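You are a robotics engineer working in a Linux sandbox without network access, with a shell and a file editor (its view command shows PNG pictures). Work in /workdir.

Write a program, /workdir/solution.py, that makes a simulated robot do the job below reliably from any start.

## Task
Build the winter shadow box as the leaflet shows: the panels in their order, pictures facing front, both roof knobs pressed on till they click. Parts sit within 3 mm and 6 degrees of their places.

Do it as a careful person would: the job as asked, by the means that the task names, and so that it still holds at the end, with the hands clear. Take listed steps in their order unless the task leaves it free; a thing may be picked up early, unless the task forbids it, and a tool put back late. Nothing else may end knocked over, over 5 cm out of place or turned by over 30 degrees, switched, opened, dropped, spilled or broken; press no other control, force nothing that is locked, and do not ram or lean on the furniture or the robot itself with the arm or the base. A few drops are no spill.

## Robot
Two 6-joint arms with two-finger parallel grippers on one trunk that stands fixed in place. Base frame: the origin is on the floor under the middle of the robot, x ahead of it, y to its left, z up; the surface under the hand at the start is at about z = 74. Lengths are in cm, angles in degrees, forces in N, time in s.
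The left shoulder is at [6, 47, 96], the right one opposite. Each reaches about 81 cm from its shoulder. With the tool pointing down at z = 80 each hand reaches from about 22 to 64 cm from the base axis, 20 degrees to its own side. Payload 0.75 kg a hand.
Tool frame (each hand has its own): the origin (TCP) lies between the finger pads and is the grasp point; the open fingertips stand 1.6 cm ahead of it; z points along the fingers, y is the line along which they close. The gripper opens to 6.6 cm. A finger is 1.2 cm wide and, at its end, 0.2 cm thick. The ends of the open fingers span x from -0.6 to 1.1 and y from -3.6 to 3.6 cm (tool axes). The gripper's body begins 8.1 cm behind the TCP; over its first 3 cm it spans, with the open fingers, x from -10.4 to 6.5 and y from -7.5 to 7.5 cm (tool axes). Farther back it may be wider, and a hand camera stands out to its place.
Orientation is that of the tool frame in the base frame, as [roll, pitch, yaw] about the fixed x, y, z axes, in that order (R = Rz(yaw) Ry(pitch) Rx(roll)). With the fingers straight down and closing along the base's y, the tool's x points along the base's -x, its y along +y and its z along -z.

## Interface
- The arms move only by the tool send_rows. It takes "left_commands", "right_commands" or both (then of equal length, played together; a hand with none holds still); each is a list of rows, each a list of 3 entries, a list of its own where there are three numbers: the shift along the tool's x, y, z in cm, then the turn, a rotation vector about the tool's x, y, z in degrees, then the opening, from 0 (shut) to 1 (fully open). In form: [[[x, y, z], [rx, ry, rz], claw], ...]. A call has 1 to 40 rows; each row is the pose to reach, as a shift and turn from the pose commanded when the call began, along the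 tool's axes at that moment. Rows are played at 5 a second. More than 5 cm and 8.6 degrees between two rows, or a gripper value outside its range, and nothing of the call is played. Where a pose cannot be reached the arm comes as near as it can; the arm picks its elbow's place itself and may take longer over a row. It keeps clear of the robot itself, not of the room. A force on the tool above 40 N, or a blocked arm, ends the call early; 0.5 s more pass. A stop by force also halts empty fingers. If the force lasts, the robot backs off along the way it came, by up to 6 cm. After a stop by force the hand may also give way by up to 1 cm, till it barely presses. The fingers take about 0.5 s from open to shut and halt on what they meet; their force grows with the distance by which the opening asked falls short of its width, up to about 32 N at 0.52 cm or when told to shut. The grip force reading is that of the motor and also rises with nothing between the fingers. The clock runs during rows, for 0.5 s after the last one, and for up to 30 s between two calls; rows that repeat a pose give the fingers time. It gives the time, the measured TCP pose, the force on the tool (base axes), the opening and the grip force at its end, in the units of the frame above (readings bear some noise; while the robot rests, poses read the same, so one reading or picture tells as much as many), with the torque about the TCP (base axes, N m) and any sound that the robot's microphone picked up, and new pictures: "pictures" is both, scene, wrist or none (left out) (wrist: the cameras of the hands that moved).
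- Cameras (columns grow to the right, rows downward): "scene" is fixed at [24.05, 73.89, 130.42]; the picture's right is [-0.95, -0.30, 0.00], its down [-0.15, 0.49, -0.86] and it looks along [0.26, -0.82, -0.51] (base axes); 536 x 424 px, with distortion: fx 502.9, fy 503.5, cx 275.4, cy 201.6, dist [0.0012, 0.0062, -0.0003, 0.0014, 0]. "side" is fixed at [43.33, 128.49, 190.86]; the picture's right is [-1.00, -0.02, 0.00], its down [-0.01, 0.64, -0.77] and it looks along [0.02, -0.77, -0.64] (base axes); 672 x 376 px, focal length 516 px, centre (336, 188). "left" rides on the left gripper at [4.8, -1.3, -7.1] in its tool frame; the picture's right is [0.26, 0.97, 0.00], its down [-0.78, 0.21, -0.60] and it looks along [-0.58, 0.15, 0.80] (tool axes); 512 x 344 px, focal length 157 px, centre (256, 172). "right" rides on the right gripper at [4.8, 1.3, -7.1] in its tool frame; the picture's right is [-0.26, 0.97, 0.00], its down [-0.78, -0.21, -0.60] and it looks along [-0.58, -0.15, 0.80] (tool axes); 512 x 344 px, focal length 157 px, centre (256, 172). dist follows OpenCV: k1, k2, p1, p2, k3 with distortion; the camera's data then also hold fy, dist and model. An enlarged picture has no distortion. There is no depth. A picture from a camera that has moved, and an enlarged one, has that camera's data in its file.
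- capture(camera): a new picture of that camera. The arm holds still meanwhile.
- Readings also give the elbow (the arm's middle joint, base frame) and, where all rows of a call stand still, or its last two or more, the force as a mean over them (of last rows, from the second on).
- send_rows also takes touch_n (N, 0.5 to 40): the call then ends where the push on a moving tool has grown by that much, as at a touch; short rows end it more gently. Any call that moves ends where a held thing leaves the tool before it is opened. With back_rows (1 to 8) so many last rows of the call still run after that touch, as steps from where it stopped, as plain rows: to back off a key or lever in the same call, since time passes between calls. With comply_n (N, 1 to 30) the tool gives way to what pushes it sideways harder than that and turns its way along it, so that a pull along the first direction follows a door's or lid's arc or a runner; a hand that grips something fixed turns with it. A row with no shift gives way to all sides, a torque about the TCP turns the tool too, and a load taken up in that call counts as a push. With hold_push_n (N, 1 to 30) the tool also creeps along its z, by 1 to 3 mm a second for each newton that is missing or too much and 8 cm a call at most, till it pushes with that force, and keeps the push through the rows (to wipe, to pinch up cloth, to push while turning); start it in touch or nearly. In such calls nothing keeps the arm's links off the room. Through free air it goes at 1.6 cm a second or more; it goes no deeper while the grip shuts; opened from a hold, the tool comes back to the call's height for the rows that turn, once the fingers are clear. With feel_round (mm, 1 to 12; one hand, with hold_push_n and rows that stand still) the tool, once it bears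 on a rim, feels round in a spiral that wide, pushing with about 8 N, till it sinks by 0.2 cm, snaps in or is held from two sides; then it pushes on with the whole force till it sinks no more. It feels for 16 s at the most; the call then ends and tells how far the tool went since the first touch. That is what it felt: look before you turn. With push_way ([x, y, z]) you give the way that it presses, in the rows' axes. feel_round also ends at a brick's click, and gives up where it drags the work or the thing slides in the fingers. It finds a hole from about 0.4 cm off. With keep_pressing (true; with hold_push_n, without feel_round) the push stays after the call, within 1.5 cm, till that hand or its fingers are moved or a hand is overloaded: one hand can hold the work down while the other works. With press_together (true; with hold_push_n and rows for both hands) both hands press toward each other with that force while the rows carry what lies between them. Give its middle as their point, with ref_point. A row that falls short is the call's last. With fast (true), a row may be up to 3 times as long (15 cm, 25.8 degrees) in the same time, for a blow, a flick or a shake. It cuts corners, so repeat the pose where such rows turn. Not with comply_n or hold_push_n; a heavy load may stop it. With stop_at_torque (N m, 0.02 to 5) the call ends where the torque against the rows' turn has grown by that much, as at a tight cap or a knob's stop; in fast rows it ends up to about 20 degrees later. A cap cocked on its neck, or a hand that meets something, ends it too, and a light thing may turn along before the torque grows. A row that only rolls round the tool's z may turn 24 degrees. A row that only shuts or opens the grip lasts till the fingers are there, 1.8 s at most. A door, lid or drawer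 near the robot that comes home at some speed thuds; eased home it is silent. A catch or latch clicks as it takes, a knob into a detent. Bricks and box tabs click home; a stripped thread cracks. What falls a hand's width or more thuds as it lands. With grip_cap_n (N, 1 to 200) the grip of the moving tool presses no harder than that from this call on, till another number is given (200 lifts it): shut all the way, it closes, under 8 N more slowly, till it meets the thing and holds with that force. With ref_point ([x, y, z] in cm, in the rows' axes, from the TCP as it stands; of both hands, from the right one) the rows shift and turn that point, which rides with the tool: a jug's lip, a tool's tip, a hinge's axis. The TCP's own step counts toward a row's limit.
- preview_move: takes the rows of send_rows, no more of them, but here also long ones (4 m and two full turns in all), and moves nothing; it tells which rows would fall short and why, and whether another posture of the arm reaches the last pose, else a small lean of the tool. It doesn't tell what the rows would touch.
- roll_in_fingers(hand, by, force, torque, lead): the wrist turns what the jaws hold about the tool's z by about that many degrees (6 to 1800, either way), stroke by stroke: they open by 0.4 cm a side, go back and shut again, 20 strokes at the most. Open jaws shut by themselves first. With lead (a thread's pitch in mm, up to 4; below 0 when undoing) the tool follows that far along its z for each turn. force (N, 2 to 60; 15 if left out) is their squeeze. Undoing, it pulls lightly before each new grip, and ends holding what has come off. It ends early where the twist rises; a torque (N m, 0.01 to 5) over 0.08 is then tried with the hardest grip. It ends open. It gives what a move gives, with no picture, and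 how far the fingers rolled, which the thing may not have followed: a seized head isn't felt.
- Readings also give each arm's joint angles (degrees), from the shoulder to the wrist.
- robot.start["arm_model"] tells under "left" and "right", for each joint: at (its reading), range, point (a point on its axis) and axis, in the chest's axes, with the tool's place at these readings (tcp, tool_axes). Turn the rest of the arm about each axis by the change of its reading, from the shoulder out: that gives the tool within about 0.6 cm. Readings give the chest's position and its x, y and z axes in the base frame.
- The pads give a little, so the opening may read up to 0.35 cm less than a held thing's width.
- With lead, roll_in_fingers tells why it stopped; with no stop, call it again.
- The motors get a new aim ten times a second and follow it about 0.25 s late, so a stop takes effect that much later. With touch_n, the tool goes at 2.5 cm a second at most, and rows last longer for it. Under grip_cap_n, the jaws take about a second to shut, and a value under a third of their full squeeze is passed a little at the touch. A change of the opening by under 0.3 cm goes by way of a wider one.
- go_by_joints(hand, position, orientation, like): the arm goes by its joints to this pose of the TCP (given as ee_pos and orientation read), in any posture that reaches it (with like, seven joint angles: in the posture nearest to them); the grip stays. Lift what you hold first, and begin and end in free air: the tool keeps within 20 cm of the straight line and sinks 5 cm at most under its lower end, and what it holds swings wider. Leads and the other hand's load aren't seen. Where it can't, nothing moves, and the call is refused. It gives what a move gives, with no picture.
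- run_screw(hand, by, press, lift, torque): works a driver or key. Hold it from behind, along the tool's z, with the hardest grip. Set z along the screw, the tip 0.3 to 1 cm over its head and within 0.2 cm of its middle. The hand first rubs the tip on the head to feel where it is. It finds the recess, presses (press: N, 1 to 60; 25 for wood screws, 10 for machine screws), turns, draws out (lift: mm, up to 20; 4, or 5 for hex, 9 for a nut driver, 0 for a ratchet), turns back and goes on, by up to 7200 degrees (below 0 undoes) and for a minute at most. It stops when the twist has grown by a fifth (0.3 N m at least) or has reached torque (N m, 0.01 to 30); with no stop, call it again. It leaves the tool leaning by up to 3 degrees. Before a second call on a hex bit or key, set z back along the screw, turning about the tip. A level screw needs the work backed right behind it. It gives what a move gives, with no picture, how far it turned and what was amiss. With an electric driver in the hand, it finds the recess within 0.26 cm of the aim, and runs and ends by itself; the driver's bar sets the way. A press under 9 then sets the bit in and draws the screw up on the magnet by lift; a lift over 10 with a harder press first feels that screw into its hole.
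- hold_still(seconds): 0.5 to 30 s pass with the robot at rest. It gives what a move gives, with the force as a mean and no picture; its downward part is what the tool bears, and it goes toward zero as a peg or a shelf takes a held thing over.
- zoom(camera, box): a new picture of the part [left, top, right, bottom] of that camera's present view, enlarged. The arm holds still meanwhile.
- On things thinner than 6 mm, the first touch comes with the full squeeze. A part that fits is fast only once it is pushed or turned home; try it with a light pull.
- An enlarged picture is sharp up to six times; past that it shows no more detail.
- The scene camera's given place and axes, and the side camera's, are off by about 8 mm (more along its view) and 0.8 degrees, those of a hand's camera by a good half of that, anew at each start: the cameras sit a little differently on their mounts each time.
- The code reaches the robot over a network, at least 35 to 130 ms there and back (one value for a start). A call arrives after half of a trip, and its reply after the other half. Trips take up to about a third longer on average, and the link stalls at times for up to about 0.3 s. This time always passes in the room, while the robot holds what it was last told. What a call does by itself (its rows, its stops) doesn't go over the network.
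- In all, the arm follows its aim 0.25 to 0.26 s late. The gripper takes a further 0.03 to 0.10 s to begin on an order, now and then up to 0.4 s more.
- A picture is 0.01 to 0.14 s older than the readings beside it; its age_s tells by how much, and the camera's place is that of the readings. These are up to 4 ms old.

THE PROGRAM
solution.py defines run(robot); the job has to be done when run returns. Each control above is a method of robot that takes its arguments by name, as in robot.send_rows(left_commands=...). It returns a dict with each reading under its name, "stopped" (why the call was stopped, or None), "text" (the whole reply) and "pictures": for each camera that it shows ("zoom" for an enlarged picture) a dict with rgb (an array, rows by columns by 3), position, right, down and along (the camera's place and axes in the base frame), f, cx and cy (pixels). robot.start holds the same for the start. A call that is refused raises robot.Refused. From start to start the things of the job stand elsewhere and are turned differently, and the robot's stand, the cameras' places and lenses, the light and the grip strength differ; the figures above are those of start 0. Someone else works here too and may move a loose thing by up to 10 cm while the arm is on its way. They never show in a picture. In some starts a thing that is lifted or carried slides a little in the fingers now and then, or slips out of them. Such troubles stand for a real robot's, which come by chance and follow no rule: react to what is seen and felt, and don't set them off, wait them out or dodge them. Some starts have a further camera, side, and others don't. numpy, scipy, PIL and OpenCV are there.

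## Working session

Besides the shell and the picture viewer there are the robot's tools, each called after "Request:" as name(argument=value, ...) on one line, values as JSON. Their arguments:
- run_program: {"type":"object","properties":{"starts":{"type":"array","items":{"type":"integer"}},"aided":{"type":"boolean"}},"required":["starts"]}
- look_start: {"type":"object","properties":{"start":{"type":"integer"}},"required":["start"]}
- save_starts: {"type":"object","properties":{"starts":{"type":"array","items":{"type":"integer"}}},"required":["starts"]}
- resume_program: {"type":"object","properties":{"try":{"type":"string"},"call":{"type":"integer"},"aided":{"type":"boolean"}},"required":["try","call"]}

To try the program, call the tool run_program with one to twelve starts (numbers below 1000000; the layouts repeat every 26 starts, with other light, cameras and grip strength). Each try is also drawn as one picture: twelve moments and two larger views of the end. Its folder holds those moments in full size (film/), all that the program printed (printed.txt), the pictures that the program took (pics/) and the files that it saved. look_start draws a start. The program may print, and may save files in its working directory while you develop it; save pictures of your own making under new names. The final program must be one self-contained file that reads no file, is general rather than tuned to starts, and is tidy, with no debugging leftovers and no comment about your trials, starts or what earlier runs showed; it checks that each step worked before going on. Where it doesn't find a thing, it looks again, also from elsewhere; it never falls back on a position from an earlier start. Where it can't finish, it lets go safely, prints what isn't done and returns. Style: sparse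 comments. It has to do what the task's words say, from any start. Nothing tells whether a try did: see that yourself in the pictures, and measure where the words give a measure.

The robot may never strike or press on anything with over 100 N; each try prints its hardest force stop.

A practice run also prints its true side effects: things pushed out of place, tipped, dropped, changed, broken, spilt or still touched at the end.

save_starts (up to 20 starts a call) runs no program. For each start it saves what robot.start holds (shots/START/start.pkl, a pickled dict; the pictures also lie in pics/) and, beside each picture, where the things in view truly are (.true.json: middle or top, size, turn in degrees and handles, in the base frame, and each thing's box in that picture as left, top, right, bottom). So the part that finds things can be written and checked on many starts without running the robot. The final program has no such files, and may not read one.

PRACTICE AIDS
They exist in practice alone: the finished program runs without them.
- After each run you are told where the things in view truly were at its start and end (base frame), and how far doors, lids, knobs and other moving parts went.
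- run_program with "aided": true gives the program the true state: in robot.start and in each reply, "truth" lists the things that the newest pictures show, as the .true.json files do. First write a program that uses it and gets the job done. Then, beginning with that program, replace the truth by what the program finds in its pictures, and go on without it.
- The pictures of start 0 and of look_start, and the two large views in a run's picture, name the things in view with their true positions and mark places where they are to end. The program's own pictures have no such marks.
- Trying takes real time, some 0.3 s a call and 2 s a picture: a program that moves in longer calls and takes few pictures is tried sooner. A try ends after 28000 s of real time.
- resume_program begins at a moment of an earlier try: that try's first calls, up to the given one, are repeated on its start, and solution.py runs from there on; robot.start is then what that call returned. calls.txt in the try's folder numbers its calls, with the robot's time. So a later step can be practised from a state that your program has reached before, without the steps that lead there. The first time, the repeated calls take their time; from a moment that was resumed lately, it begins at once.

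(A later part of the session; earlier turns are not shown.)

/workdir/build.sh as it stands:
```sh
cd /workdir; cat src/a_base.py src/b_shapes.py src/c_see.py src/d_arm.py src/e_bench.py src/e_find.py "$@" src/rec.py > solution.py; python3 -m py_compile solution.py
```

```bash
cd /workdir && cat src/e_bench.py src/e_find.py
```

```text
# ---------------------------------------------------------------- the bench

DOWN = np.diag([-1.0, 1, -1])
TIPS = np.array([0.42, 0, 1.6])


def facing(z, x):
    """Tool axes that point along z, with the camera side towards x."""
    z = unit(z)
    y = unit(np.cross(z, x))
    return np.c_[np.cross(y, z), y, z]


def tips_at(p, R):
    return pose(np.asarray(p, float) - R @ TIPS, R)


def corners_of(thing):
    return apply(thing.world(), thing.shape.corners.reshape(-1, 3))


class Bench:
    """The robot, what it knows of the things before it, and its ways to look and to get about."""

    def __init__(self, robot):
        self.robot, self.belief = robot, Belief()
        self.table = self.belief.add("table")
        self.belief.put(self.table, pose((0, 0, 74)), spread((0, 0, 0.3), 0))
        self.left, self.right = self.arms = [Arm(robot, name, self.belief) for name in SIDE]
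        self.left.both = self.right.both = self.arms
        add = self.belief.add
        self.board, self.frame, self.roof = add("board", board_shape()), add("frame", frame_shape()), add("roof", roof_shape())
        self.panels = [add(name + " panel", panel_shape(name)) for name in PANELS]
        self.lights = [add("tea light", light_shape()) for _ in RINGS]
        self.knobs = [add("knob", knob_shape()) for _ in PEGS]
        self.things = [self.board, self.frame, self.roof] + self.panels + self.lights + self.knobs
        self.sought, self.missed, self.board_missed = list(self.things), [], False

    def other(self, arm):
        return self.left if arm is self.right else self.right

    def on_mat(self, pts):
        """How far points lie inside the mat's edge."""
        if not self.board.known:
            return np.ones(len(pts))
        return ((38.5, 15) - np.abs(apply(inv(self.board.world()), pts)[:, :2])).min(1)

    def ground(self, pts):
        return self.table.T[2, 3] + MAT_TOP * (self.on_mat(pts) > -0.3)

    def lay(self, thing, x, y, yaw, cm, deg):
        """Believe a thing to lie on the table, the mat or the mat's edge, within cm and deg."""
        T, size = pose((x, y, 0), rot(Z, yaw)), np.ptp(thing.shape.skin[:, 0])
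        inside, middle = self.on_mat(apply(T, thing.shape.skin)).max(), self.on_mat(T[None, :3, 3])[0]
        askew = inside > -cm and middle < cm + 0.3
        T[2, 3] = MAT_TOP * (0.6 if askew else middle > 0)
        tilt = min(5, 25 / size) if askew else 0.05
        self.belief.put(thing, T, spread((cm, cm, 0.25 if askew else 0.02), (tilt, tilt, deg)), self.table)
        thing.buried = 0.0

    # ------------------------------------------------------------ room to move

    def obstacles(self, arm=None, without=()):
        """Points on all that an arm must keep clear of."""
        skip = set(without) | {arm}
        pts = [apply(n.world(), n.shape.skin) for n in self.things if n.known and not skip & set(n.chain())]
        if arm and self.other(arm) not in skip:
            other = self.other(arm)
            joints = links(other.shoulder, other.q)[1]
            ball = 4.5 * np.vstack([np.eye(3), -np.eye(3)])
            pts += [apply(other.T, other.shape.skin[::3]), (np.linspace(joints[2], joints[3], 12)[:, None] + ball).reshape(-1, 3)]
        return np.concatenate(pts + [np.zeros((1, 3))])

    def room(self, shape, T, pts, floor=True):
        """The gap between a shape at a pose and the nearest of the points or the ground, up to 3 cm."""
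        corners = apply(T, shape.corners.reshape(-1, 3))
        least = min(3.0, (corners[:, 2] - self.ground(corners)).min() + 0.2) if floor else 3.0
        near = apply(inv(T), pts[((pts > corners.min(0) - 3) & (pts < corners.max(0) + 3)).all(1)])
        return (shape.solids[..., :3] @ near.T + shape.solids[..., 3:]).max(1).min(initial=least)

    def route(self, arm, goal):
        """Readings by which an arm gets to a goal, clear of everything."""
        pts, hand = self.obstacles(arm), gripper_shape(round(max(arm.gap, 6.6 * arm.grip), 1), arm.side)

        def room(q):
            T = arm.pose_at(q)
            load = self.room(arm.held.shape, T @ arm.held.T, pts) if arm.held else 3
            return min(self.room(hand, T, pts), load)

        ends = [(q, room(q)) for q in (arm.q, goal)]

        def clear(a, b):
            n = int(np.abs(b - a) @ (55, 55, 45, 25, 25, 14) / 1.5) + 2
            for s in self.belief.rng.permutation(np.linspace(0, 1, n)):
                q = a + s * (b - a)
                if room(q) < min([2.2] + [min(0.65 * r, r - 0.1) + 3 * np.abs(q - end).sum() for end, r in ends]):
                    return False
            return True

        if clear(arm.q, goal):
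            return [goal]
        for attempt in range(150):
            vias = []
            for end in (arm.q, goal):
                lift = self.belief.rng.uniform(0, 0.3 + 0.004 * attempt)
                via = end + lift * np.array([0, -1, 0.4, 0, 0.4, 0]) + self.belief.rng.normal(size=6) * 0.003 * attempt
                vias.append(np.clip(via, *LIMITS))
            way = [arm.q] + vias + [goal]
            if all(clear(a, b) for a, b in zip(way, way[1:])):
                return way[1:]
        raise Trouble("no free way for the %s arm" % arm.name)

    def travel(self, arm, T):
        goal = arm.joints(T)
        if goal is None:
            raise Trouble("the %s arm cannot reach" % arm.name)
        for pace in (3, 1.5):
            stopped = arm.swing(self.route(arm, goal), pace)
            arm.feel()
            if not stopped:
                return
        raise Trouble("the %s arm was stopped: %s" % (arm.name, stopped))

    def aside(self, arm):
        """Take an arm out of the other's way."""
        T = tips_at((27, 33 * arm.side, 101), facing((0.2, 0, -1), -X))
        if apart(arm.T, T)[0] > 6:
            self.travel(arm, T)

    # ------------------------------------------------------------ looking

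    def view(self, arm, pts=None, margin=1.0):
        """A picture from a hand, enlarged to show the points, or else all that lies clear of the fingers."""
        lens, size = arm.lens, np.array(arm.lens["rgb"].shape[1::-1], float)
        lo, hi = size * (0.2266, 0), size * (0.7734, 0.5465)
        if pts is not None:
            P = apply(inv(arm.camera.world()), np.reshape(pts, (-1, 3)))
            depth = np.maximum(P[:, 2:], 2)
            uv, pad = lens["f"] * P[:, :2] / depth + (lens["cx"], lens["cy"]), lens["f"] * margin / depth
            lo, hi = np.clip((uv - pad).min(0), 0, size), np.clip((uv + pad).max(0), 0, size)
        half = size / 2 * np.clip(((hi - lo) / size).max(), 1 / 6, 0.9)
        mid = np.clip((lo + hi) / 2, half, size - half)
        box = np.round(np.r_[mid - half, mid + half], 1).tolist()
        return self.taken(arm, self.robot.zoom(camera=arm.name, box=box)["pictures"]["zoom"])

    def taken(self, arm, pic):
        """The joints creep at rest, so each picture's own place counts as a reading."""
        arm.follow(camera_pose(pic) @ inv(arm.mount), arm.q)
        return View(pic, arm.camera)

    def study(self, view):
        """Fit the known things to a picture; tells those that were seen."""
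        seen, self.missed = self.belief.match(view, [n for n in self.things if not set(n.chain()) & set(self.sought)])
        note("  look", view.camera.name, {n.name: round(float(s), 2) for n, s in seen.items()}, "MISSED %s" % [n.name for n in self.missed] if self.missed else "")
        if self.board in self.missed and self.board_missed:
            self.sought.append(self.board)
        if self.board in (*seen, *self.missed):
            self.board_missed = self.board in self.missed
        return seen

    def slide(self, arm, much=1.0):
        """Allow that a held thing has slid in the fingers."""
        self.belief.loosen(arm.held, much * spread((0.35, 0.03, 0.35), (0.4, 3, 0.4)), inv(arm.held.T) @ pose(TIPS))

    def look(self, arm, pts=None, margin=1.0):
        return self.study(self.view(arm, pts, margin))

    def viewpoint(self, at, eye, up=Z):
        """The tool pose that has its camera at eye and sees a point clear of the fingers."""
        return pose(eye, facing(np.subtract(at, eye), up) @ rot(Y, 5)) @ pose((-4.8, 0, 7.1))

    def calibrate(self, arm):
        """Learn from the fingertips where the camera truly sits on the hand."""
        good = 0
        for attempt, gap in enumerate((6.6, 3.5, 5, 3.5, 6.6, 4)):
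            if attempt % 2 == 0:
                self.travel(arm, tips_at((30 + attempt, 36 * arm.side, 92), facing((0.1 * attempt, 0.1 * arm.side, -1), arm.side * Y)))
            for _ in range(2):
                arm.fingers(gap, pictures="wrist")
            tips = arm.shape.edges[:, :6].reshape(-1, 3)
            seen, _ = self.belief.match(self.view(arm, apply(arm.T, tips), 0.8), [arm], 0.7)
            good += arm in seen
            note("  fingers", arm.name, seen.values(), arm.camera.T[:3, 3])
            if good == 2:
                return
        raise Trouble("the %s camera does not show its fingers" % arm.name)


# ---------------------------------------------------------------- finding things

# Camera places, and the points of the table seen from there, for the left arm; the right arm's are mirrored.
OUTLOOKS = [((36, 22, 122), (50, 22)), ((36, 18, 121), (54, 0)), ((36, 22, 122), (36, 12)), ((36, 22, 122), (66, 22)),
            ((44, 42, 116), (58, 38)), ((44, 42, 116), (38, 38)), ((30, 14, 117), (26, 8)), ((34, 34, 117), (28, 32)),
            ((35, 6, 112), (62, 0)), ((35, 6, 112), (40, 0))]
IN_SLOT = spread((0.12, 0.04, 0.02), (2.5, 0.1, 0.3))


class Finder(Bench):

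    def __init__(self, robot):
        super().__init__(robot)
        self.votes, self.counts = np.zeros((len(SLOTS), len(PANELS))), np.zeros(len(SLOTS))

    def candidates(self, view, thing, yaws, level, part):
        """The places on the ground at which a thing, with that part of it in view, best fits a picture's edges."""
        back, pitch = inv(view.camera.world()), 0.3 * 2 ** level
        solids = np.concatenate([p for n, p in self.belief.blocks(view).items() if thing not in n.chain()])
        pixels = np.moveaxis(np.mgrid[2:view.size[0]:4, 2:view.size[1]:4], 0, -1)
        clear = np.pad(~hidden(200 * view.rays(pixels.reshape(-1, 2)), solids).reshape(pixels.shape[:2]), 1)
        spots = np.moveaxis(np.mgrid[18:73 if thing is self.frame else 80:pitch, -70:60:pitch, 0:1], 0, -1).reshape(-1, 3)
        spots[:, 2] = self.ground(spots) if thing is not self.board else self.table.T[2, 3] + MAT_TOP
        P = apply(back, spots)
        near = (P[:, 2] > 5) & view.inside(view.project(P), 200 if thing is self.board else 0)
        spots, found = spots[near], []
        cells = np.floor(spots[:, :2] / 15) @ (100, 1)
        for group in (spots[cells == c] for c in np.unique(cells)):
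            mid = group.mean(0)
            for yaw in yaws:
                T = back @ pose(mid, rot(Z, yaw))
                S = outline(thing.shape, T, view, 2 ** level + 1, 300)
                S = chosen(S, S["kind"] != LINE)
                S = chosen(S, np.unique(np.linspace(0, len(S["uv"]) - 1, 60 * (level + 1) if len(S["uv"]) else 0).astype(int)))
                if not thing.shape.convex:
                    S = chosen(S, ~hidden(S["pts"], planes_in(T, thing.shape.solids, -0.04)))
                uv = view.project(S["pts"] + ((group - mid) @ back[:3, :3].T)[:, None])
                shown = clear[tuple(np.moveaxis(np.clip(uv // 4 + 1, 0, np.subtract(clear.shape, 1)).astype(int), -1, 0))]
                score = (view.rough_score(uv, S["normal"], S["paint"], level) * shown).sum(1) / (shown.sum(1) + 0.2 * shown.shape[1] + 1)
                score[shown.sum(1) < part * shown.shape[1]] = 0
                found += [(score[i], *group[i, :2], yaw) for i in np.argsort(-score)[:25] if score[i] > 0.02]
        best = []
        for score, x, y, yaw in sorted(found, reverse=True):
            if len(best) < 6 and all(math.hypot(x - u, y - v) > 3 * pitch or abs(wrap(yaw - w)) > 20 for u, v, w in best):
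                best.append((x, y, yaw))
                note("    cand", thing.name, round(score, 3), np.array(best[-1]))
        return best

    def locate(self, view, thing):
        """Search a picture for a thing; tells whether it is there."""
        yaws, level, part, need, merit = {self.board: (range(-120, -59, 3), 3, 0.3, 0.55, 80), self.frame: (range(0, 360, 8), 2, 0.75, 0.65, 80),
                                          self.roof: (range(0, 180, 5), 1, 0.75, 0.68, 20)}.get(thing, ([0], 0, 0.8, 0.62, 2.5))

        def suppose(x, y, yaw):
            if thing is self.board:
                self.belief.put(thing, pose((x, y, MAT_TOP), rot(Z, yaw)), spread((2, 2, 0), (0, 0, 2.5)), self.table)
            else:
                self.lay(thing, x, y, yaw, 0.3 * 2 ** level + 0.2, 4 * (len(yaws) > 1))

        before, fits = thing.known and (*thing.world()[:2, 3], yaw_of(thing.world())), []
        for place in self.candidates(view, thing, yaws, level, part) + [before] * (thing is self.board and thing.known):
            suppose(*place)
            fit = self.belief.fit(view, [thing])
            if fit:
                note("    fit", thing.name, np.array(place), fit["count"], fit["share"], round(fit["merit"], 1))
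            if fit and fit["merit"] > merit and fit["share"][0] > need:
                fits.append((fit["merit"], place))
        if fits and thing is self.frame:
            # The walls look alike from both ends; the picture must tell on which the rings lie.
            x, y, yaw = max(fits)[1]
            other = (*apply(pose((x, y, 0), rot(Z, yaw)), (0, 2 * PEGS[0][1], 0))[:2], yaw + 180)
            suppose(*other)
            fits = [max(fits), ((self.belief.fit(view, [thing]) or {"merit": 0})["merit"], other)]
            note("    ends", fits)
            fits *= int(abs(fits[0][0] - fits[1][0]) > 20)
        if fits:
            suppose(*max(fits)[1])
            self.belief.match(view, [thing])
            self.sought.remove(thing)
            note("found", thing.name, truly(self, thing))
        elif before:
            suppose(*before)
        else:
            thing.known = False
        return bool(fits)

    def sort_panels(self, view):
        """Tell by their colours which panel stands in which slot."""
        rim = np.array([(x, 0, z) for x in np.linspace(-5.7, 5.7, 20) for z in np.linspace(2, 9.3, 13) if abs(x) > 5.5 or z > 9])
        for panel, slot in zip(self.panels, SLOTS):
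            self.belief.put(panel, pose((*slot, 0)), IN_SLOT, self.board)
        back, blocks = inv(view.camera.world()), self.belief.blocks(view)
        for i, panel in enumerate(self.panels):
            pts = apply(back @ panel.world(), rim)
            pts = pts[(pts[:, 2] > 5) & view.inside(view.project(pts))]
            pts = pts[~hidden(pts, np.concatenate([p for n, p in blocks.items() if n is not panel]))]
            if len(pts):
                colours = view.read(view.project(pts)[None])[0]
                self.votes[i] += [likeness(colours, PAINTS.index(name)).sum() for name in PANELS]
                self.counts[i] += len(pts)
        shares = self.votes / np.maximum(self.counts, 1)[:, None]
        slots, names = optimize.linear_sum_assignment(shares, maximize=True)
        note("slots", self.counts, names, shares[slots, names], np.sort(shares, 1)[:, -2])
        if self.counts.min() >= 25 and shares[slots, names].min() > 0.25:
            for i, j in zip(slots, names):
                self.belief.put(self.panels[j], pose((*SLOTS[i], 0)), IN_SLOT, self.board)
                self.sought.remove(self.panels[j])

    def scan(self, view):
        """Search a picture for all that is sought."""
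        if self.board in self.sought and not self.locate(view, self.board):
            return
        self.study(view)
        self.sought += [n for n in self.missed if n in self.lights + self.knobs + [self.roof] and n.parent is self.table]
        if set(self.panels) <= set(self.sought):
            self.sort_panels(view)
        for thing in list(self.sought):
            if thing not in self.panels + [self.board] and (thing is not self.roof or self.frame not in self.sought):
                self.locate(view, thing)

    def find(self, *things):
        """Look from one place after another until the things are found."""
        self.sought += [n for n in things if n not in self.sought]
        outlooks = [(arm, np.multiply(eye, (1, arm.side, 1)), np.array([x, y * arm.side, self.table.T[2, 3]]))
                    for eye, (x, y) in OUTLOOKS for arm in self.arms if not arm.held]
        if things[0].known:
            last = things[0].world()[:3, 3]
            outlooks += [(arm, np.array([min(last[0], 44), last[1] + 9 * arm.side, 112]), last) for arm in self.arms if not arm.held]
            outlooks.sort(key=lambda o: np.linalg.norm((o[2] - last) * (1, 0.4, 0)) - 0.05 * o[0].side * last[1])
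        for arm, eye, at in outlooks + outlooks[:6]:
            try:
                if abs(eye[1]) < 15 or arm.side * self.other(arm).T[1, 3] > -15:
                    self.aside(self.other(arm))
                arm.grip = 1.0
                self.travel(arm, self.viewpoint(at, eye, -X))
            except Trouble:
                continue
            self.scan(self.view(arm))
            if not set(things) & set(self.sought):
                return
        raise Trouble("the %s is not to be found" % next(n.name for n in things if n in self.sought))

    def survey(self):
        """Find everything, then look again from lower down to learn how the arms truly stand."""
        for arm in self.arms:
            self.calibrate(arm)
        try:
            self.find(*self.things)
        except Trouble:
            if {self.board, self.frame, *self.panels} & set(self.sought):
                raise
        for arm in self.arms:
            self.aside(self.other(arm))
            y = np.clip(self.board.T[1, 3], -6, 6)
            for at, eye, up in (((52, y + 14 * arm.side, 77), (34, 26 * arm.side, 108), -X), ((52, y + 8 * arm.side, 77), (40, 30 * arm.side, 106), Z)):
                with contextlib.suppress(Trouble):
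                    self.travel(arm, self.viewpoint(at, eye, up))
                    self.look(arm)

    def sight(self, arm, thing):
        """Look at a thing from close by; one that is not there is sought anew."""
        for doubt in (0.3, 1.2):
            if thing.parent is self.table:
                self.belief.loosen(thing, spread((doubt, doubt, 0), (0, 0, 4 * doubt)))
            elif thing.parent is self.board:
                self.belief.loosen(thing, IN_SLOT)
            elif thing.parent in self.arms:
                self.slide(thing.parent, 2 * doubt)
            if thing in self.look(arm, corners_of(thing), 2 + 2 * doubt):
                return
        if thing.parent is self.board:
            self.sought += [self.board] * (self.board not in self.sought)
        elif thing not in self.panels:
            self.sought.append(thing)
        raise Trouble("the %s is not where it was" % thing.name)
```

```bash
cd /workdir && sed -n 1,330p src/f_job.py
```

```text
# ---------------------------------------------------------------- grips

class Grip:
    """One way to hold a thing: the tool's pose in the thing's axes as the jaws meet it, and once they are snug."""

    def __init__(self, cost, point, heading, tilt, gap, askew=0):
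        self.cost, self.gap, self.askew, self.kind = cost, gap, askew, self
        self.snug = tips_at(point, rot(Z, heading + 180) @ rot(Y, tilt) @ DOWN)
        pivot = pose(point - 0.6 * rot(Z, heading)[:, 0])
        self.tool = pivot @ pose(R=rot(Z, askew)) @ inv(pivot) @ self.snug


def panel_grips():
    """By the top bar; a panel beyond that reach is taken by its corner, with the jaws askew."""
    grips = []
    for heading, side in ((0, -1), (180, 1)):
        grips += [Grip(abs(tilt - 35) / 20 + abs(x - 1.5) / 3, (side * x, 0, 9.05), heading, tilt, 3)
                  for tilt in range(20, 71, 5) for x in (0, 1.5, 3, 4.2)]
        grips += [Grip(2 + abs(tilt - 55) / 20 + (askew / 15) ** 2, (side * 5.3, 0, 8.1), heading, tilt, 3.4, askew)
                  for tilt in range(45, 71, 5) for askew in range(-48, 49, 4)]
    return grips


def round_grips(height, gap):
    """From any side; at the end of the arm's reach the fingertips may stay a little short of the middle."""
    grips = []
    for tilt, short in [(t, 0) for t in (0, 8, -8, 16, -16, 25, -25, 35, -35, 45, -45, -52, -58)] + [(t, 0.1 * gap) for t in (45, -52, -58)]:
        for heading in range(0, 360, 10):
            point = rot(Z, heading) @ (-short * np.sign(tilt), 0, height + 0.5 * abs(math.sin(math.radians(tilt))))
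            grips.append(Grip(abs(tilt) / 10 + 0.5 * (tilt < 0) + 10 * short, point, heading, tilt, gap))
            grips[-1].kind = tilt
    return grips


def roof_grips():
    return [Grip(abs(tilt - 10) / 15 + cost, (0, 0, 0.9 + 0.6 * abs(math.sin(math.radians(tilt)))), heading, tilt, gap)
            for heading, gap, cost in ((0, 4.2, 0), (180, 4.2, 0), (90, 6.6, 2.5), (270, 6.6, 2.5)) for tilt in range(-55, 56, 5)]


def tamp_grips(height, headings):
    return [Grip(abs(tilt) / 10, (0, 0, height), heading, tilt, 0) for heading in headings for tilt in range(-32, 33, 8)]


def frame_grips():
    return [Grip(abs(tilt - 15) / 30 + abs(y + 2.6) / 2, (x, y, 8), heading, tilt, 4.6)
            for x in (-6.8, 6.8) for y in (-6.2, -4.4, -2.6, -0.8, 1) for heading in (90, 270) for tilt in range(-45, 46, 15)]


def strain(q):
    """How awkward a posture is; a stretched arm feels its own friction as a large force."""
    bend, roll, pitch = np.degrees(q[2:5])
    spare = np.degrees(np.minimum(q - LIMITS[0], LIMITS[1] - q)).min()
    return (np.maximum([(52 - bend) / 12, (35 - pitch) / 12, (abs(roll) - 60) / 30, (6 - spare) / 1.5], 0) ** 2).sum()


def backed(T, cm):
    """A tool pose drawn back and up."""
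    return shifted(T, cm * unit(Z - T[:3, 2]))


def turns(point, count):
    return [pose(point, rot(Z, 360 * i / count)) for i in range(count)]


def box_round(middle, half):
    return np.add(middle, np.multiply(half, [(x, y, z) for x in (-1, 1) for y in (-1, 1) for z in (-1, 1)]))


# ---------------------------------------------------------------- taking and putting

class Hands(Finder):

    def __init__(self, robot):
        super().__init__(robot)
        self.rests = {}

    def fits(self, arm, T, gap, pts, margin, lift=5):
        """Whether the hand can come down to a pose, and leave it again."""
        shape = gripper_shape(gap, arm.side)
        return (all(arm.joints(P, spare=1) is not None for P in (T, backed(T, lift))) and self.room(shape, T, pts[:0]) > 0.5
                and all(self.room(shape, backed(T, cm), pts, False) > margin for cm in (0, lift / 3, lift)))

    def choose(self, thing, grips, use):
        """The best arm and grip; use(arm, grip) tells the added cost of working with them, or None."""
        W, options, costs = thing.world(), [], {}
        own = apply(W, thing.shape.skin)
        for arm in self.arms:
            pts = self.obstacles(arm, [self.other(arm), thing])
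            for grip in grips:
                q = arm.joints(W @ grip.tool, spare=1)
                if q is not None:
                    options.append((grip.cost + strain(q), arm, grip, pts))
        best, least = None, np.inf
        for cost, arm, grip, pts in sorted(options, key=lambda o: o[0]):
            if cost >= least:
                break
            if (arm, grip.kind) not in costs:
                costs[arm, grip.kind] = use(arm, grip)
            more, T = costs[arm, grip.kind], W @ grip.tool
            if more is not None and cost + more < least and self.fits(arm, T, grip.gap, pts, 0.5) and self.fits(arm, T, grip.gap, own, 0.2):
                best, least = (arm, grip), cost + more
        note("choose", thing.name, best and (best[0].name, round(least, 1), best[1].tool[:3, 3], best[1].tool[:3, 2], best[1].askew, np.degrees(best[0].joints(W @ best[1].tool)).round()))
        return best

    def landing(self, arm, thing, tool, gap, parent, places):
        """Of the places, the easiest at which to set down a thing held so: (cost, place)."""
        pts, options = self.obstacles(arm, [self.other(arm), thing]), []
        for place in places:
            qs = [arm.joints(parent.world() @ shifted(place, (0, 0, up)) @ tool, spare=5) for up in (0, 5)]
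            if all(q is not None for q in qs):
                options.append((max(map(strain, qs)) + 0.3 * abs(qs[0][5]), place))
        for margin, penalty in ((1.0, 0), (0.3, 2)):
            for cost, place in sorted(options, key=lambda o: o[0]):
                T = parent.world() @ place @ tool
                high = pts[pts[:, 2] > apply(T, TIPS)[2]]
                if self.fits(arm, T, gap, high, margin) and self.fits(arm, shifted(T, (0, 0, 3)), gap, high, margin):
                    return cost + penalty, place
        return None, None

    def reach(self, thing, arm, grip):
        """Bring the fingers to a grip on a thing, looking at it on the way."""
        if thing.parent is not self.other(arm):
            self.aside(self.other(arm))
        arm.grip, was = grip.gap / 6.6, thing.world()
        self.travel(arm, backed(was @ grip.tool, 8 if thing is self.frame else 5.5))
        self.sight(arm, thing)
        if not self.fits(arm, thing.world() @ grip.tool, grip.gap, self.obstacles(arm, [thing]), 0.2):
            raise Trouble("the %s cannot be gripped as planned" % thing.name)
        if apart(was, thing.world())[0] > 1.5:
            arm.glide(backed(thing.world() @ grip.tool, 5.5))
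        arm.glide(backed(thing.world() @ grip.tool, 2.4), pace=1)
        self.sight(arm, thing)
        goal = thing.world() @ grip.tool
        arm.glide(backed(goal, 1), pace=0.8)
        for _ in range(4):
            arm.glide(goal, pace=0.25, ease=0.4)
            off = np.linalg.norm(apply(arm.T, TIPS) - apply(goal, TIPS))
            if off < 0.17:
                break
        note("reach", thing.name, apply(arm.T, TIPS) - apply(goal, TIPS))
        if off > 0.6:
            raise Trouble("the fingers do not get round the %s" % thing.name)

    def take(self, thing, arm, grip):
        self.reach(thing, arm, grip)
        held = inv(grip.snug) @ grip.tool @ inv(arm.T) @ thing.world()
        held[1, 3] = inv(grip.snug)[1, 3]
        arm.fingers(0)
        note("gap", arm.gap, arm.force, arm.reply[arm.name + "_gripper_force"])
        if arm.gap < 0.06:
            arm.fingers(grip.gap)
            raise Trouble("the fingers have missed the %s" % thing.name)
        self.rests[thing] = [] if thing.parent in self.arms else [(thing.parent, thing.T)]
        self.belief.put(thing, held, spread(0.15, 1.5), arm)
        arm.held = thing

    def rise(self, arm, spare):
        """Lift what an arm holds straight up until it is that far above all that is round it."""
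        thing, start, pts = arm.held, arm.T, self.obstacles(arm, self.arms)
        own = apply(thing.world(), thing.shape.skin)
        near = spatial.cKDTree(own[:, :2]).query(pts[:, :2])[0] < 0.7
        up = max(pts[near, 2].max(initial=0), self.ground(own).max() + 1) + spare - own[:, 2].min()
        for extra in np.arange(0, 6, 0.7):
            if arm.T[2, 3] > start[2, 3] + up - 0.4 and not (thing in self.panels and 0.3 < arm.gap < 0.7 and extra < 4):
                return
            arm.glide(shifted(start, (0, 0, up + extra)), pace=0.4, learn=False)
            note("rise", round(up, 1), arm.T[:3, 3] - start[:3, 3], arm.force, arm.gap)
            arm.feel()
        raise Trouble("the %s does not come up" % thing.name)

    def prise(self, arm):
        """A panel held askew binds in its slot and would turn in the fingers, so its far end comes out first."""
        side = np.sign(apply(inv(arm.held.T), TIPS)[0])
        corner = arm.held.world() @ pose((side * 6.4, 0, 0))
        with contextlib.suppress(Trouble):
            arm.glide(corner @ pose(0.8 * Z, rot(Y, 13 * side)) @ inv(corner) @ arm.T, pace=0.4, learn=False)
        note("prise", arm.force, arm.gap)
        arm.feel()

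    def fetch(self, thing, grips, use):
        """Have a thing in a hand, clear of where it stood; gives the arm, or None if no grip will do."""
        for arm in self.arms:
            if arm.held is thing:
                return arm
        for wanted in (self.board, thing):
            if wanted in self.sought:
                self.find(wanted)
        choice = self.choose(thing, grips, use)
        if not choice:
            return None
        arm, grip = choice
        self.take(thing, arm, grip)
        if grip.askew:
            self.prise(arm)
        self.rise(arm, 3 if grip.askew else 1.6)
        if grip.askew:
            self.slide(arm, 0.5 + abs(grip.askew) / 22)
            self.look(arm, corners_of(thing), 2)
            self.slide(arm, 1.5)
            note("snug", arm.gap, twist(grip.snug @ thing.T) * np.r_[1, 1, 1, 57, 57, 57])
        return arm

    def hand_over(self, giver, grips, use):
        """Pass a thing to the other hand, which takes it by one of the grips; gives that arm."""
        thing, taker, tool, gap = giver.held, self.other(giver), inv(giver.held.T), min(6.6, round(giver.gap) + 2.5)
        hand = np.concatenate([apply(backed(tool, cm), gripper_shape(gap, giver.side).skin[::2]) for cm in (0, 3, 6)])
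        grips = [g for g in grips if all(self.room(gripper_shape(g.gap, taker.side), backed(g.tool, cm), hand, False) > 0.7 for cm in (0, 3, 6))]
        grips = [(g, g.cost + cost) for g, cost in ((g, use(taker, g.snug)) for g in grips if not g.askew) if cost is not None]
        middle, pts, options = pose(-thing.shape.skin.mean(0)), self.obstacles(None, [thing]), []
        for x, y, (axis, lean) in itertools.product((31, 38), (0, 10, -10), ((X, 0), (X, 35), (X, -35), (Y, 35), (Y, -35))):
            for W in turns((x, y, 99), 24):
                W = W @ pose(R=rot(axis, lean)) @ middle
                qs = [giver.joints(T, spare=4) for T in (W @ tool, backed(W @ tool, 4))]
                for grip, cost in grips if all(q is not None for q in qs) and strain(qs[0]) < 3 else ():
                    q = taker.joints(W @ grip.tool, spare=6)
                    if q is not None:
                        options.append((cost + strain(q) + strain(qs[0]) + abs(lean) / 35, W, grip))
        for cost, W, grip in sorted(options, key=lambda o: o[0]):
            if (min(self.room(giver.shape, W @ tool, pts), self.room(thing.shape, W, pts)) > 2.5
                    and self.fits(taker, W @ grip.tool, grip.gap, np.concatenate([pts, apply(W, hand)]), 0.7, 6)):
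                note("hand over", round(cost, 1), W[:3, 3], W[:3, 2], round(yaw_of(W)), grip.tool[:3, 3], grip.tool[:3, 2])
                self.aside(taker)
                self.travel(giver, W @ tool)
                self.take(thing, taker, grip)
                self.let_go(giver, gap)
                taker.feel()
                return taker
        raise Trouble("the %s cannot be passed to the other hand" % thing.name)

    def let_go(self, arm, gap):
        arm.relax()
        arm.fingers(gap)
        arm.held = None
        self.withdraw(arm)

    def withdraw(self, arm):
        ways = [backed(arm.T, cm) for cm in (2, 4, 6)]
        arm.glide(*itertools.takewhile(lambda T: arm.joints(T, arm.q) is not None, ways), pace=1, learn=False)

    def set_down(self, arm, place):
        """Put what an arm holds on the table."""
        thing = arm.held
        self.travel(arm, self.table.T @ shifted(place, (0, 0, 4)) @ inv(thing.T))
        self.slide(arm)
        self.look(arm, corners_of(thing), 2)
        goal = self.table.T @ place @ inv(thing.T)
        arm.glide(shifted(goal, (0, 0, 1)), pace=1)
        arm.go_on(shifted(goal, (0, 0, -0.3)))
        arm.feel()
        self.lay(thing, *thing.world()[:2, 3], yaw_of(thing.world()), 0.5, 3)
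        self.let_go(arm, min(6.6, arm.gap + 2))

    def free_spot(self, arm, thing, keep_off):
        pts, size = np.concatenate([self.obstacles(None, [thing]), keep_off])[:, :2], np.ptp(thing.shape.skin[:, 0])
        spots = [np.array([x, y * arm.side]) for x in (31, 28, 34) if x + size / 2 < 39 or x == 28 for y in (24, 28, 32, 20, 36, 40, 44)]
        return turns((*max(spots, key=lambda p: min(7 + size / 2, np.linalg.norm(pts - p, axis=1).min())), 0), 24)

    def park(self, thing, grips, keep_off):
        """Move a thing to a free spot within easy reach."""
        def landing(arm, tool, gap, up=0):
            return self.landing(arm, thing, tool, gap, self.table, [shifted(T, up * Z) for T in self.free_spot(arm, thing, keep_off)])

        arm = self.fetch(thing, grips, lambda arm, grip: landing(arm, grip.snug, grip.gap)[0])
        for up in (0, 0.4, 0.8) if arm else ():
            place = landing(arm, inv(thing.T), round(min(6.6, arm.gap + 2), 1), up)[1]
            if place is not None:
                self.set_down(arm, place)
                return self.sight(arm, thing)
        raise Trouble("the %s cannot be reached" % thing.name)

    def press(self, arm, cm, newtons):
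        """Go straight down by at most cm, or to a click, pushing up to that hard where it does not give."""
        line, floor, push = arm.pose_at(arm.goal), arm.T[2, 3] - cm, 0
        aim = line.copy()
        while push <= newtons and arm.T[2, 3] > floor and not arm.clicked():
            height = arm.T[2, 3]
            aim[2, 3] = min(aim[2, 3], height - 0.35)
            stopped, drift = arm.bear(aim, push), (arm.T - line)[:2, 3]
            note("press", push, arm.T[:3, 3] - line[:3, 3], arm.force, arm.heard)
            if stopped or np.linalg.norm(drift) > 0.8 or arm.force[2] > 10 + newtons:
                break
            aim[:2, 3] = line[:2, 3] + np.clip((aim - line)[:2, 3] - 0.6 * drift, -0.3, 0.3)
            push += max(1, newtons / 6) * (arm.T[2, 3] > height - 0.12)
        arm.relax()
        arm.feel()

    # ------------------------------------------------------------ working at the frame

    def watch(self, arm, at, angles):
        """Bring the other hand's camera to where it sees a point of the frame."""
        watcher, at = self.other(arm), apply(self.frame.world(), at)
        pts, shape = self.obstacles(watcher), gripper_shape(6.6, watcher.side)
        for (turn, rise), far in ((a, f) for a in angles + ((0, 35), (0, 55)) for f in (25, 29, 34)):
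            way = rot(Z, -watcher.side * turn) @ rot(X, watcher.side * rise) @ (watcher.side * Y)
            T = self.viewpoint(at, at + far * way)
            q = watcher.joints(T, spare=3)
            if q is not None and q[2] > 0.7 and self.room(shape, T, pts) > 2.6:
                watcher.grip = 1.0
                note("watch", turn, rise, far)
                if apart(watcher.T, T)[0] > 2:
                    self.travel(watcher, T)
                return
        raise Trouble("no place to watch from")

    def check(self, arm, thing, pts):
        """Look at a thing at the frame with the other hand's camera and with the arm's own."""
        for doubt in (0.1, 0.6, 1.8):
            self.belief.loosen(self.frame, spread((doubt, doubt, 0), (0, 0, 3 * doubt)))
            if arm.held:
                self.slide(arm, 0.9 + doubt)
            elif doubt > 0.1:
                self.belief.loosen(thing, spread(doubt / 2, 3 * doubt))
            other = self.look(self.other(arm), apply(self.frame.world(), pts), 1 + doubt)
            covered = arm.held and thing not in self.missed
            own = self.look(arm, apply(self.frame.world(), pts), 1 + doubt)
            if self.frame in other and (thing in other or covered or doubt > 1 and thing in own):
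                return
        if self.frame not in other:
            self.sought.append(self.frame)
        elif not arm.held:
            self.sought.append(thing)
        raise Trouble("the %s is not to be seen at the frame" % thing.name)

    def miss(self, thing, place, keys):
        return apply(inv(self.frame.world()) @ thing.world(), keys) - apply(place, keys)

    def holding(self, arm, place):
        """The tool pose that has the held thing at a place in the frame's axes."""
```

```bash
cd /workdir && sed -n 331,680p src/f_job.py
```

```text
        return self.frame.world() @ place @ inv(arm.held.T)

    def align(self, arm, place, keys, within):
        """Hold a thing at a place, its key points within that much; tells whether it was seen from near enough to go on."""
        before = self.miss(arm.held, place, keys)
        near = (np.abs(before) < (0.8, 0.8, 1.2)).all()
        if before[:, 2].min() < -0.2:
            arm.glide(shifted(arm.T, (0, 0, 1 - before[:, 2].min())), pace=0.5, learn=False)
        for move in range(5 if near else 1):
            arm.sneak(self.holding(arm, place))
            arm.feel()
            if (np.abs(self.miss(arm.held, place, keys)) < np.multiply(within, 1 + move / 4)).all():
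                break
        note("align", move, before.ravel(), '->', self.miss(arm.held, place, keys).ravel())
        return near

    def sink(self, arm, place, meet, keys, within, pts, newtons):
        """Lower a held thing until it is in the ring or on the pegs that it meets at a height above its place."""
        arm.heard = ""
        for _ in range(10):
            self.check(arm, arm.held, pts)
            miss = self.miss(arm.held, place, keys)
            note("sink", miss.ravel(), truly(self, arm.held), truly(self, self.frame))
            if miss[:, 2].max() < 0.65 * meet and np.abs(miss[:, :2]).max() < 0.3:
                return
            if self.align(arm, shifted(place, (0, 0, meet + 0.35)), keys, (within, within, 0.15)):
                self.press(arm, meet + 0.8, newtons)
                note("sunk", self.miss(arm.held, place, keys).ravel(), arm.force)
                if arm.clicked():
                    return
        raise Trouble("the %s does not go down into its place" % arm.held.name)

    def tamp(self, thing, grips, cm, newtons, pts):
        """Press a thing at the frame down with shut fingers, and look at it."""
        choice = self.choose(thing, grips, lambda arm, grip: 0)
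        if not choice:
            raise Trouble("the %s cannot be pressed down" % thing.name)
        self.reach(thing, *choice)
        arm = choice[0]
        arm.heard = ""
        self.press(arm, cm, newtons)
        self.withdraw(arm)
        self.belief.loosen(thing, spread((0.05, 0.02, 0.7), 1))
        self.watch(arm, pts.mean(0), ((35, 30), (-35, 30), (20, 45), (-20, 45)))
        self.check(arm, thing, pts)


# ---------------------------------------------------------------- the job

class Job(Hands):

    def work_place(self):
        edge = apply(self.board.world(), (0, -15, 0))[0]
        return min(31.0, edge - 10.5), 0.0, -90.0

    def frame_way(self):
        """Poses along which the frame can be carried to the work place."""
        x, y, yaw = start = (*self.frame.T[:2, 3], yaw_of(self.frame.T))
        gx, gy, goal = self.work_place()
        pts, turn, ways = self.obstacles(None, [self.frame] + self.lights), wrap(goal - yaw), []
        for vias in ([], [(gx, gy, yaw)], [(gx, y, yaw)], [(gx, y, yaw), (gx, gy, yaw)]):
            corners = np.array([start] + vias + [(gx, gy, yaw + turn)])
            way = np.concatenate([np.linspace(a, b, int(np.abs((b - a) / (2, 2, 8)).max()) + 2)[1:] for a, b in zip(corners, corners[1:])])
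            way = [self.table.T @ pose((x, y, 0), rot(Z, yaw)) for x, y, yaw in way]
            rooms = [min(2.0, self.room(self.frame.shape, shifted(T, (0, 0, 1)), pts, False)) for T in way]
            ways.append((min(rooms) + np.mean(rooms) - 0.01 * len(way), way))
        note("frame way", [round(w[0], 2) for w in ways])
        return max(ways, key=lambda w: w[0])[1]

    def clear_way(self, light):
        if not light.known:
            return
        way = self.frame_way()
        swept = np.concatenate([apply(T, self.frame.shape.skin[::7]) for T in way])
        end = apply(way[-1], self.frame.shape.skin)
        gaps = [np.linalg.norm(pts[:, :2] - light.world()[:2, 3], axis=1).min() for pts in (swept, end)]
        if light.parent is not self.table or gaps[0] < 4.5 or gaps[1] < 7:
            self.park(light, round_grips(0.75, 6.2), swept)

    def carry_frame(self):
        """Take the frame as far along its way as one grip allows."""
        frame, way, reach = self.frame, self.frame_way(), {}
        pts = self.obstacles(None, [frame])

        def use(arm, grip):
            q, worst, count = arm.joints(frame.world() @ grip.tool), 0, 0
            for T in way:
                q = arm.joints(shifted(T, (0, 0, 2.5)) @ grip.tool, q, 8)
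                if q is None or strain(q) > 5 or self.room(gripper_shape(2, arm.side), shifted(T, (0, 0, 1)) @ grip.tool, pts) < 0.8:
                    break
                worst, count = max(worst, strain(q)), count + 1
            while count and not self.fits(arm, way[count - 1] @ grip.tool, grip.gap, pts, 0.5, 8):
                count -= 1
            reach[arm, grip] = count
            return worst + 20 * (1 - count / len(way)) + 4 * (count < len(way)) if count else None

        choice = self.choose(frame, frame_grips(), use)
        if not choice:
            raise Trouble("the frame cannot be reached")
        arm, way, start = choice[0], way[:reach[choice]], frame.world()
        note("carry", len(way), way[-1][:2, 3].round(), round(yaw_of(way[-1])))
        self.take(frame, *choice)
        tool, trim = inv(frame.T), arm.trim
        low, high = ([pose((*T[:2, 3], z), rot(Z, yaw_of(T))) @ tool for T in [start] + way] for z in (start[2, 3] + 0.2, self.table.T[2, 3] + 2.2))
        # At full stretch the frame is too heavy to lift, so it slides until it is near enough.
        far = len(list(itertools.takewhile(lambda q: q[2] < math.radians(56), arm.line(low, 99, arm.q))))
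        parts = [low[i:min(i + 4, far + 1)] for i in range(1, far + 1, 4)] + [high[far:far + 1]] * 3 + [high[i:i + 4] for i in range(far + 1, len(high), 4)]
        try:
            for part in filter(None, parts):
                for _ in range(2):
                    if not arm.glide(*part, pace=1):
                        break
                    part = part[-1:]
                arm.feel()
                note(" carried", twist(inv(part[-1] @ frame.T) @ frame.world()) * np.r_[1, 1, 1, 57, 57, 57], arm.force, arm.gap)
        finally:
            T = frame.world()
            self.lay(frame, *T[:2, 3], yaw_of(T), 0.8, 3)
            arm.glide(frame.world() @ tool, pace=0.5, learn=False)
            arm.trim = trim
            arm.glide(frame.world() @ tool, learn=False)
            self.let_go(arm, 4.6)
        self.sight(arm, frame)
        note("frame", truly(self, frame))

    def place_frame(self):
        """Bring the frame to where both arms can work on it, with its front to the robot."""
        for _ in range(7):
            x, y, yaw = np.subtract((*self.frame.T[:2, 3], yaw_of(self.frame.T)), self.work_place())
            if -2 < x < 1 and abs(y) < 2.5 and abs(wrap(yaw)) < 6 and self.on_mat(corners_of(self.frame)).max() < -0.1:
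                return
            self.carry_frame()
        raise Trouble("the frame does not get to the work place")

    def over(self, thing, grips, places, gap, up, angles):
        """Fetch a thing and hold it above the best of its places; gives the arm and that place."""
        def use(arm, grip):
            return self.landing(arm, thing, grip.snug, min(gap, grip.gap), self.frame, places)[0]

        for parked in (False, True):
            arm = self.fetch(thing, grips, use)
            place = arm and self.landing(arm, thing, inv(thing.T), round(min(gap, arm.gap + 1.2), 1), self.frame, places)[1]
            if place is not None:
                break
            if parked:
                raise Trouble("the %s cannot be brought to its place" % thing.name)
            self.park(thing, grips, corners_of(self.frame))
        self.rests[thing].append((self.frame, place))
        self.travel(arm, self.holding(arm, shifted(place, (0, 0, up))))
        self.watch(arm, place[:3, 3] + (0, 0, 1), angles)
        return arm, place

    def leave(self, arm, place, sigma, gap, pts):
        """Let go of a thing at its place and look at it."""
        thing = arm.held
        self.let_go(arm, gap)
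        self.belief.put(thing, place, sigma, self.frame)
        self.check(arm, thing, pts)
        note("placed", thing.name, twist(inv(place) @ thing.T) * np.r_[1, 1, 1, 57, 57, 57], truly(self, thing), truly(self, self.frame))

    def sits(self, thing, point, cm, deg):
        """Whether a thing was last seen upright at a point of the frame."""
        return (thing.parent is self.frame and thing not in self.sought and (np.abs(thing.T[:3, 3] - point) < cm).all()
                and thing.T[2, 2] > math.cos(math.radians(deg)))

    def seat_light(self, light, ring):
        point, scene = (*ring, FLOOR), box_round((*ring, 3.5), (6, 5, 3))
        if not self.sits(light, point, 0.2, 5):
            arm, place = self.over(light, round_grips(0.75, 6.2), turns(point, 24), 4.9, 3.5, ((35, 35), (25, 35), (35, 50), (20, 50)))
            light.buried = 0.5  # its foot is easily taken for the ring's rim
            self.sink(arm, place, RING_TOP - FLOOR, np.zeros((1, 3)), 0.05, scene, 3)
            self.leave(arm, place, spread(0.2, (3, 3, 0)), 4.9, scene)
        if not self.sits(light, point, 0.2, 5):
            raise Trouble("the tea light does not sit in its ring")

    def enter(self, arm, y):
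        """Start a held panel in a groove. One corner enters first and leans on its wall, which brings the other inside."""
        panel, side = arm.held, -np.sign(arm.held.T[2, 0])
        feet, scene = np.array([(side * 6.4, 0, 0), (-side * 6.4, 0, 0), (0, 0, 10)]), box_round((0, y, 16.5), (7.7, 3, 8.5))

        def corner(x, depth, tilt):
            return pose((side * x, y, WALL_TOP - depth), rot(Y, side * tilt)) @ pose((-side * 6.4, 0, 0))

        self.travel(arm, self.holding(arm, corner(6.2, -4, 5)))
        self.watch(arm, (0, y, 16), ((40, 30), (40, 42), (-40, 30), (-40, 42), (25, 35), (-25, 35), (25, 50)))
        self.belief.loosen(panel, spread(0.1, 1))
        for _ in range(8):
            self.check(arm, panel, scene)
            miss = self.miss(panel, pose((0, y, WALL_TOP)), feet)[:2]
            note("feet", miss.ravel(), apply(inv(panel.T), TIPS), truly(self, panel))
            if miss[:, 2].max() < -1.0 and np.abs(miss[:, :2]).max() < 0.5:
                return
            if self.align(arm, corner(6.2, -0.55, 5), feet, [(0.12, 0.12, 0.2)] * 2 + [(0.3, 0.3, 0.3)]):
                arm.go_on(self.holding(arm, corner(6.2, 0.7, 5)), pace=0.3)
                miss = self.miss(panel, corner(6.2, 0.7, 5), feet)
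                note("enter", miss.ravel(), arm.force)
                if miss[0, 2] < 0.5:
                    drift = np.clip(miss[:2].mean(0), -0.25, 0.25) * (1, 0.7, 0)
                    way = corner(6.64, 0.72, 5), corner(6.58, 1.6, 4), corner(6.4, 2.4, 1.5)
                    arm.go_on(*(self.holding(arm, shifted(place, -drift)) for place in way), pace=0.3)
                    note("enter", self.miss(panel, way[-1], feet).ravel(), arm.force)
                arm.feel()
        raise Trouble("the %s does not enter its groove" % panel.name)

    def insert(self, panel, y):
        frame, pts = self.frame, self.obstacles(None, [panel])
        scene = box_round((0, y, 9), (7.7, 5, 4.5))

        def at(height):
            return pose((0, y, height))

        def lowest(arm, tool):
            """How low the hand can take the panel."""
            shape, poses = gripper_shape(1.1, arm.side), ((h, frame.world() @ at(h) @ tool) for h in np.arange(FLOOR + 0.2, 9, 0.3))
            return next((h for h, T in poses if arm.joints(T, spare=2) is not None and self.room(shape, T, pts) > 0.4), None)

        def use(arm, tool):
            lean = pose(R=rot(Y, -5 * np.sign(tool[0, 2])))
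            places = at(FLOOR + 5), at(WALL_TOP) @ lean, at(WALL_TOP + 4.5) @ lean
            qs = [arm.joints(frame.world() @ place @ tool, spare=3) for place in places]
            h = None if any(q is None for q in qs) else lowest(arm, tool)
            return h and (h - FLOOR) / 2 + max(map(strain, qs))

        if panel.parent is not frame:
            arm = self.fetch(panel, panel_grips(), lambda arm, grip: min(7, use(arm, grip.snug) or 7))
            if not arm:
                raise Trouble("the %s cannot be reached" % panel.name)
            note("use", use(arm, inv(panel.T)))
            if (use(arm, inv(panel.T)) or 7) >= 7:
                arm = self.hand_over(arm, panel_grips(), use)
            self.rests[panel].append((frame, at(FLOOR)))
            self.enter(arm, y)
            pts = self.obstacles(None, [panel])
            h = lowest(arm, inv(panel.T))
            if h:
                arm.go_on(*(self.holding(arm, at(z)) for z in (max(h, WALL_TOP - 3.2), h)), pace=0.7)
                note("down", h, self.miss(panel, at(h), np.zeros((1, 3))).ravel(), arm.force)
            self.leave(arm, at(FLOOR), spread((0.05, 0.02, 0.9), (0.1, 0.3, 0.1)), 1.1, scene)
        if not self.sits(panel, (0, y, FLOOR), 0.3, 3):
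            self.tamp(panel, tamp_grips(PANEL_TOP + 0.6, (90, 270)), panel.T[2, 3] - FLOOR + 1, 9, scene)
        if not self.sits(panel, (0, y, FLOOR), 0.3, 3):
            raise Trouble("the %s is not down in its groove" % panel.name)

    def lay_roof(self):
        roof, point = self.roof, (0, PEGS[0][1], WALL_TOP)
        scene, keys = box_round(point, (8, 7, 4)), np.array([(x, 0, 0) for x, _ in PEGS])
        if not self.sits(roof, point, 0.25, 2):
            arm, place = self.over(roof, roof_grips(), turns(point, 2), 6.6, 4.5, ((35, 40), (-35, 40), (20, 50), (-20, 50)))
            self.sink(arm, place, PEG_TOP - WALL_TOP, keys, 0.08, scene, 3)
            self.leave(arm, place, spread((0.1, 0.1, 0.4), (2, 2, 0.5)), min(6.6, arm.gap + 2), scene)
        if not self.sits(roof, point, 0.25, 2):
            raise Trouble("the roof does not lie on the walls")

    def press_knob(self, knob, peg):
        point, scene = (*peg, WALL_TOP + ROOF_THICK), box_round((*peg, 12.5), (5, 5, 3))
        clicked = False
        if not self.sits(knob, point, (0.4, 0.4, 1.1), 25):
            arm, place = self.over(knob, round_grips(0.6, 4.2), turns(point, 24), 3.5, 4, ((35, 25), (-35, 25), (20, 35), (-20, 35)))
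            self.sink(arm, place, PEG_TOP - point[2], np.zeros((1, 3)), 0.04, scene, 9)
            self.press(arm, 1.5, 12)
            self.leave(arm, place, spread((0.1, 0.1, 0.3), (2, 2, 0)), 3.5, scene)
            clicked = arm.clicked()
        if not clicked:
            # A click between two moves is not heard; then a firm press and the knob's height must tell.
            self.tamp(knob, tamp_grips(KNOB_TOP + 0.6, range(0, 360, 30)), 2.5, 12, scene)
        if not self.sits(knob, point, 0.4 if clicked else 0.3, 10):
            raise Trouble("the knob has not clicked on")

    # ------------------------------------------------------------ when a step fails

    def trace(self, arm, thing):
        """See whether a thing that has left the fingers is where it came from or where it was to go."""
        lost = thing.world()
        self.let_go(arm, 3)
        for parent, T in self.rests[thing]:
            if np.linalg.norm((parent.world() @ T - lost)[:2, 3]) < 2.5:
                self.belief.put(thing, T, spread(0.15, 2), parent)
                if self.look(arm, corners_of(thing), 2).get(thing, 0) > 0.55:
                    return
        self.lay(thing, *lost[:2, 3], yaw_of(lost), 1, 5)
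        self.sought.append(thing)

    def recover(self):
        for arm in self.arms:
            if arm.held and arm.gap < 0.06:
                self.trace(arm, arm.held)
            elif arm.held:
                self.rise(arm, 2)
            elif self.room(arm.shape, arm.T, self.obstacles(arm)) < 2:
                self.withdraw(arm)
        if self.frame in self.sought:
            self.find(self.frame)

    def persist(self, step, *args):
        for attempt in range(5):
            try:
                if attempt:
                    self.recover()
                return step(*args)
            except Trouble as trouble:
                note("TROUBLE", trouble)
                if attempt == 4:
                    raise

    def steps(self):
        yield "finding the parts", self.survey
        for light in self.lights:
            yield "room for the frame", self.clear_way, light
        yield "the frame's place", self.place_frame
        for i, (light, ring) in enumerate(zip(self.lights, RINGS)):
            yield "tea light %d" % (i + 1), self.seat_light, light, ring
            yield "the frame's place", self.place_frame
        for panel, y in zip(self.panels, GROOVES):
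            yield panel.name, self.insert, panel, y
        yield "roof", self.lay_roof
        for i, (knob, peg) in enumerate(zip(self.knobs, PEGS)):
            yield "knob %d" % (i + 1), self.press_knob, knob, peg

    def finish(self):
        """Put down whatever is still held and take the hands away."""
        with contextlib.suppress(Trouble, self.robot.Refused):
            self.recover()
        for arm in self.arms:
            with contextlib.suppress(Trouble, self.robot.Refused):
                if arm.held:
                    self.park(arm.held, [], np.zeros((1, 3)))
            with contextlib.suppress(Trouble, self.robot.Refused):
                if arm.held:
                    self.let_go(arm, 6.6)
                self.aside(arm)


def run(robot):
    job = Job(robot)
    steps = list(job.steps())
    try:
        while steps:
            checkpoint(job)
            job.persist(*steps[0][1:])
            steps.pop(0)
        print("The shadow box is built.")
    except (Trouble, robot.Refused) as trouble:
        print("Stopped: %s. Not done: %s." % (trouble, ", ".join(dict.fromkeys(step[0] for step in steps))))
    finally:
        job.finish()
```

```bash
cd /workdir && sh build.sh src/f_job.py && cp -r src bak/src_017 && cat st.sh nn.sh
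```

```text
# per-run summary: sh st.sh 015
for d in runs/$1_*; do r=$(basename $d); echo "$r $(W=400 sh nn.sh $r | awk '/ sunk /{s++} / enter /{e++} / feet /{f++} / placed /{printf "%s:%s ", substr($3,1,2), (s?s:e/2); s=0;e=0;f=0} /TROUBLE|STOP|heard (thud|pop)|REFUSED/{printf "[%s] ", substr($0,2,48)}')"; done
# compact notes: sh nn.sh run [from call] [to call]
awk -v a=${2:-0} -v b=${3:-99999} '{c=substr($1,2)+0; if(c>=a&&c<=b) print}' runs/$1/notes.txt | sed -E "s/np.float64//g; s/ panel//g; s/ camera//; s/'//g; s/array//g; s/stopped in //; s/\(the readings.*//; s/ [0-9]+s\]/]/; s/[][(),]/ /g; s/: 0\./ ./g; s/([ -])0\.([0-9])/\1.\2/g; s/([0-9]\.[0-9][0-9])[0-9]+/\1/g; s/  */ /g" | cut -c1-${W:-200}
```

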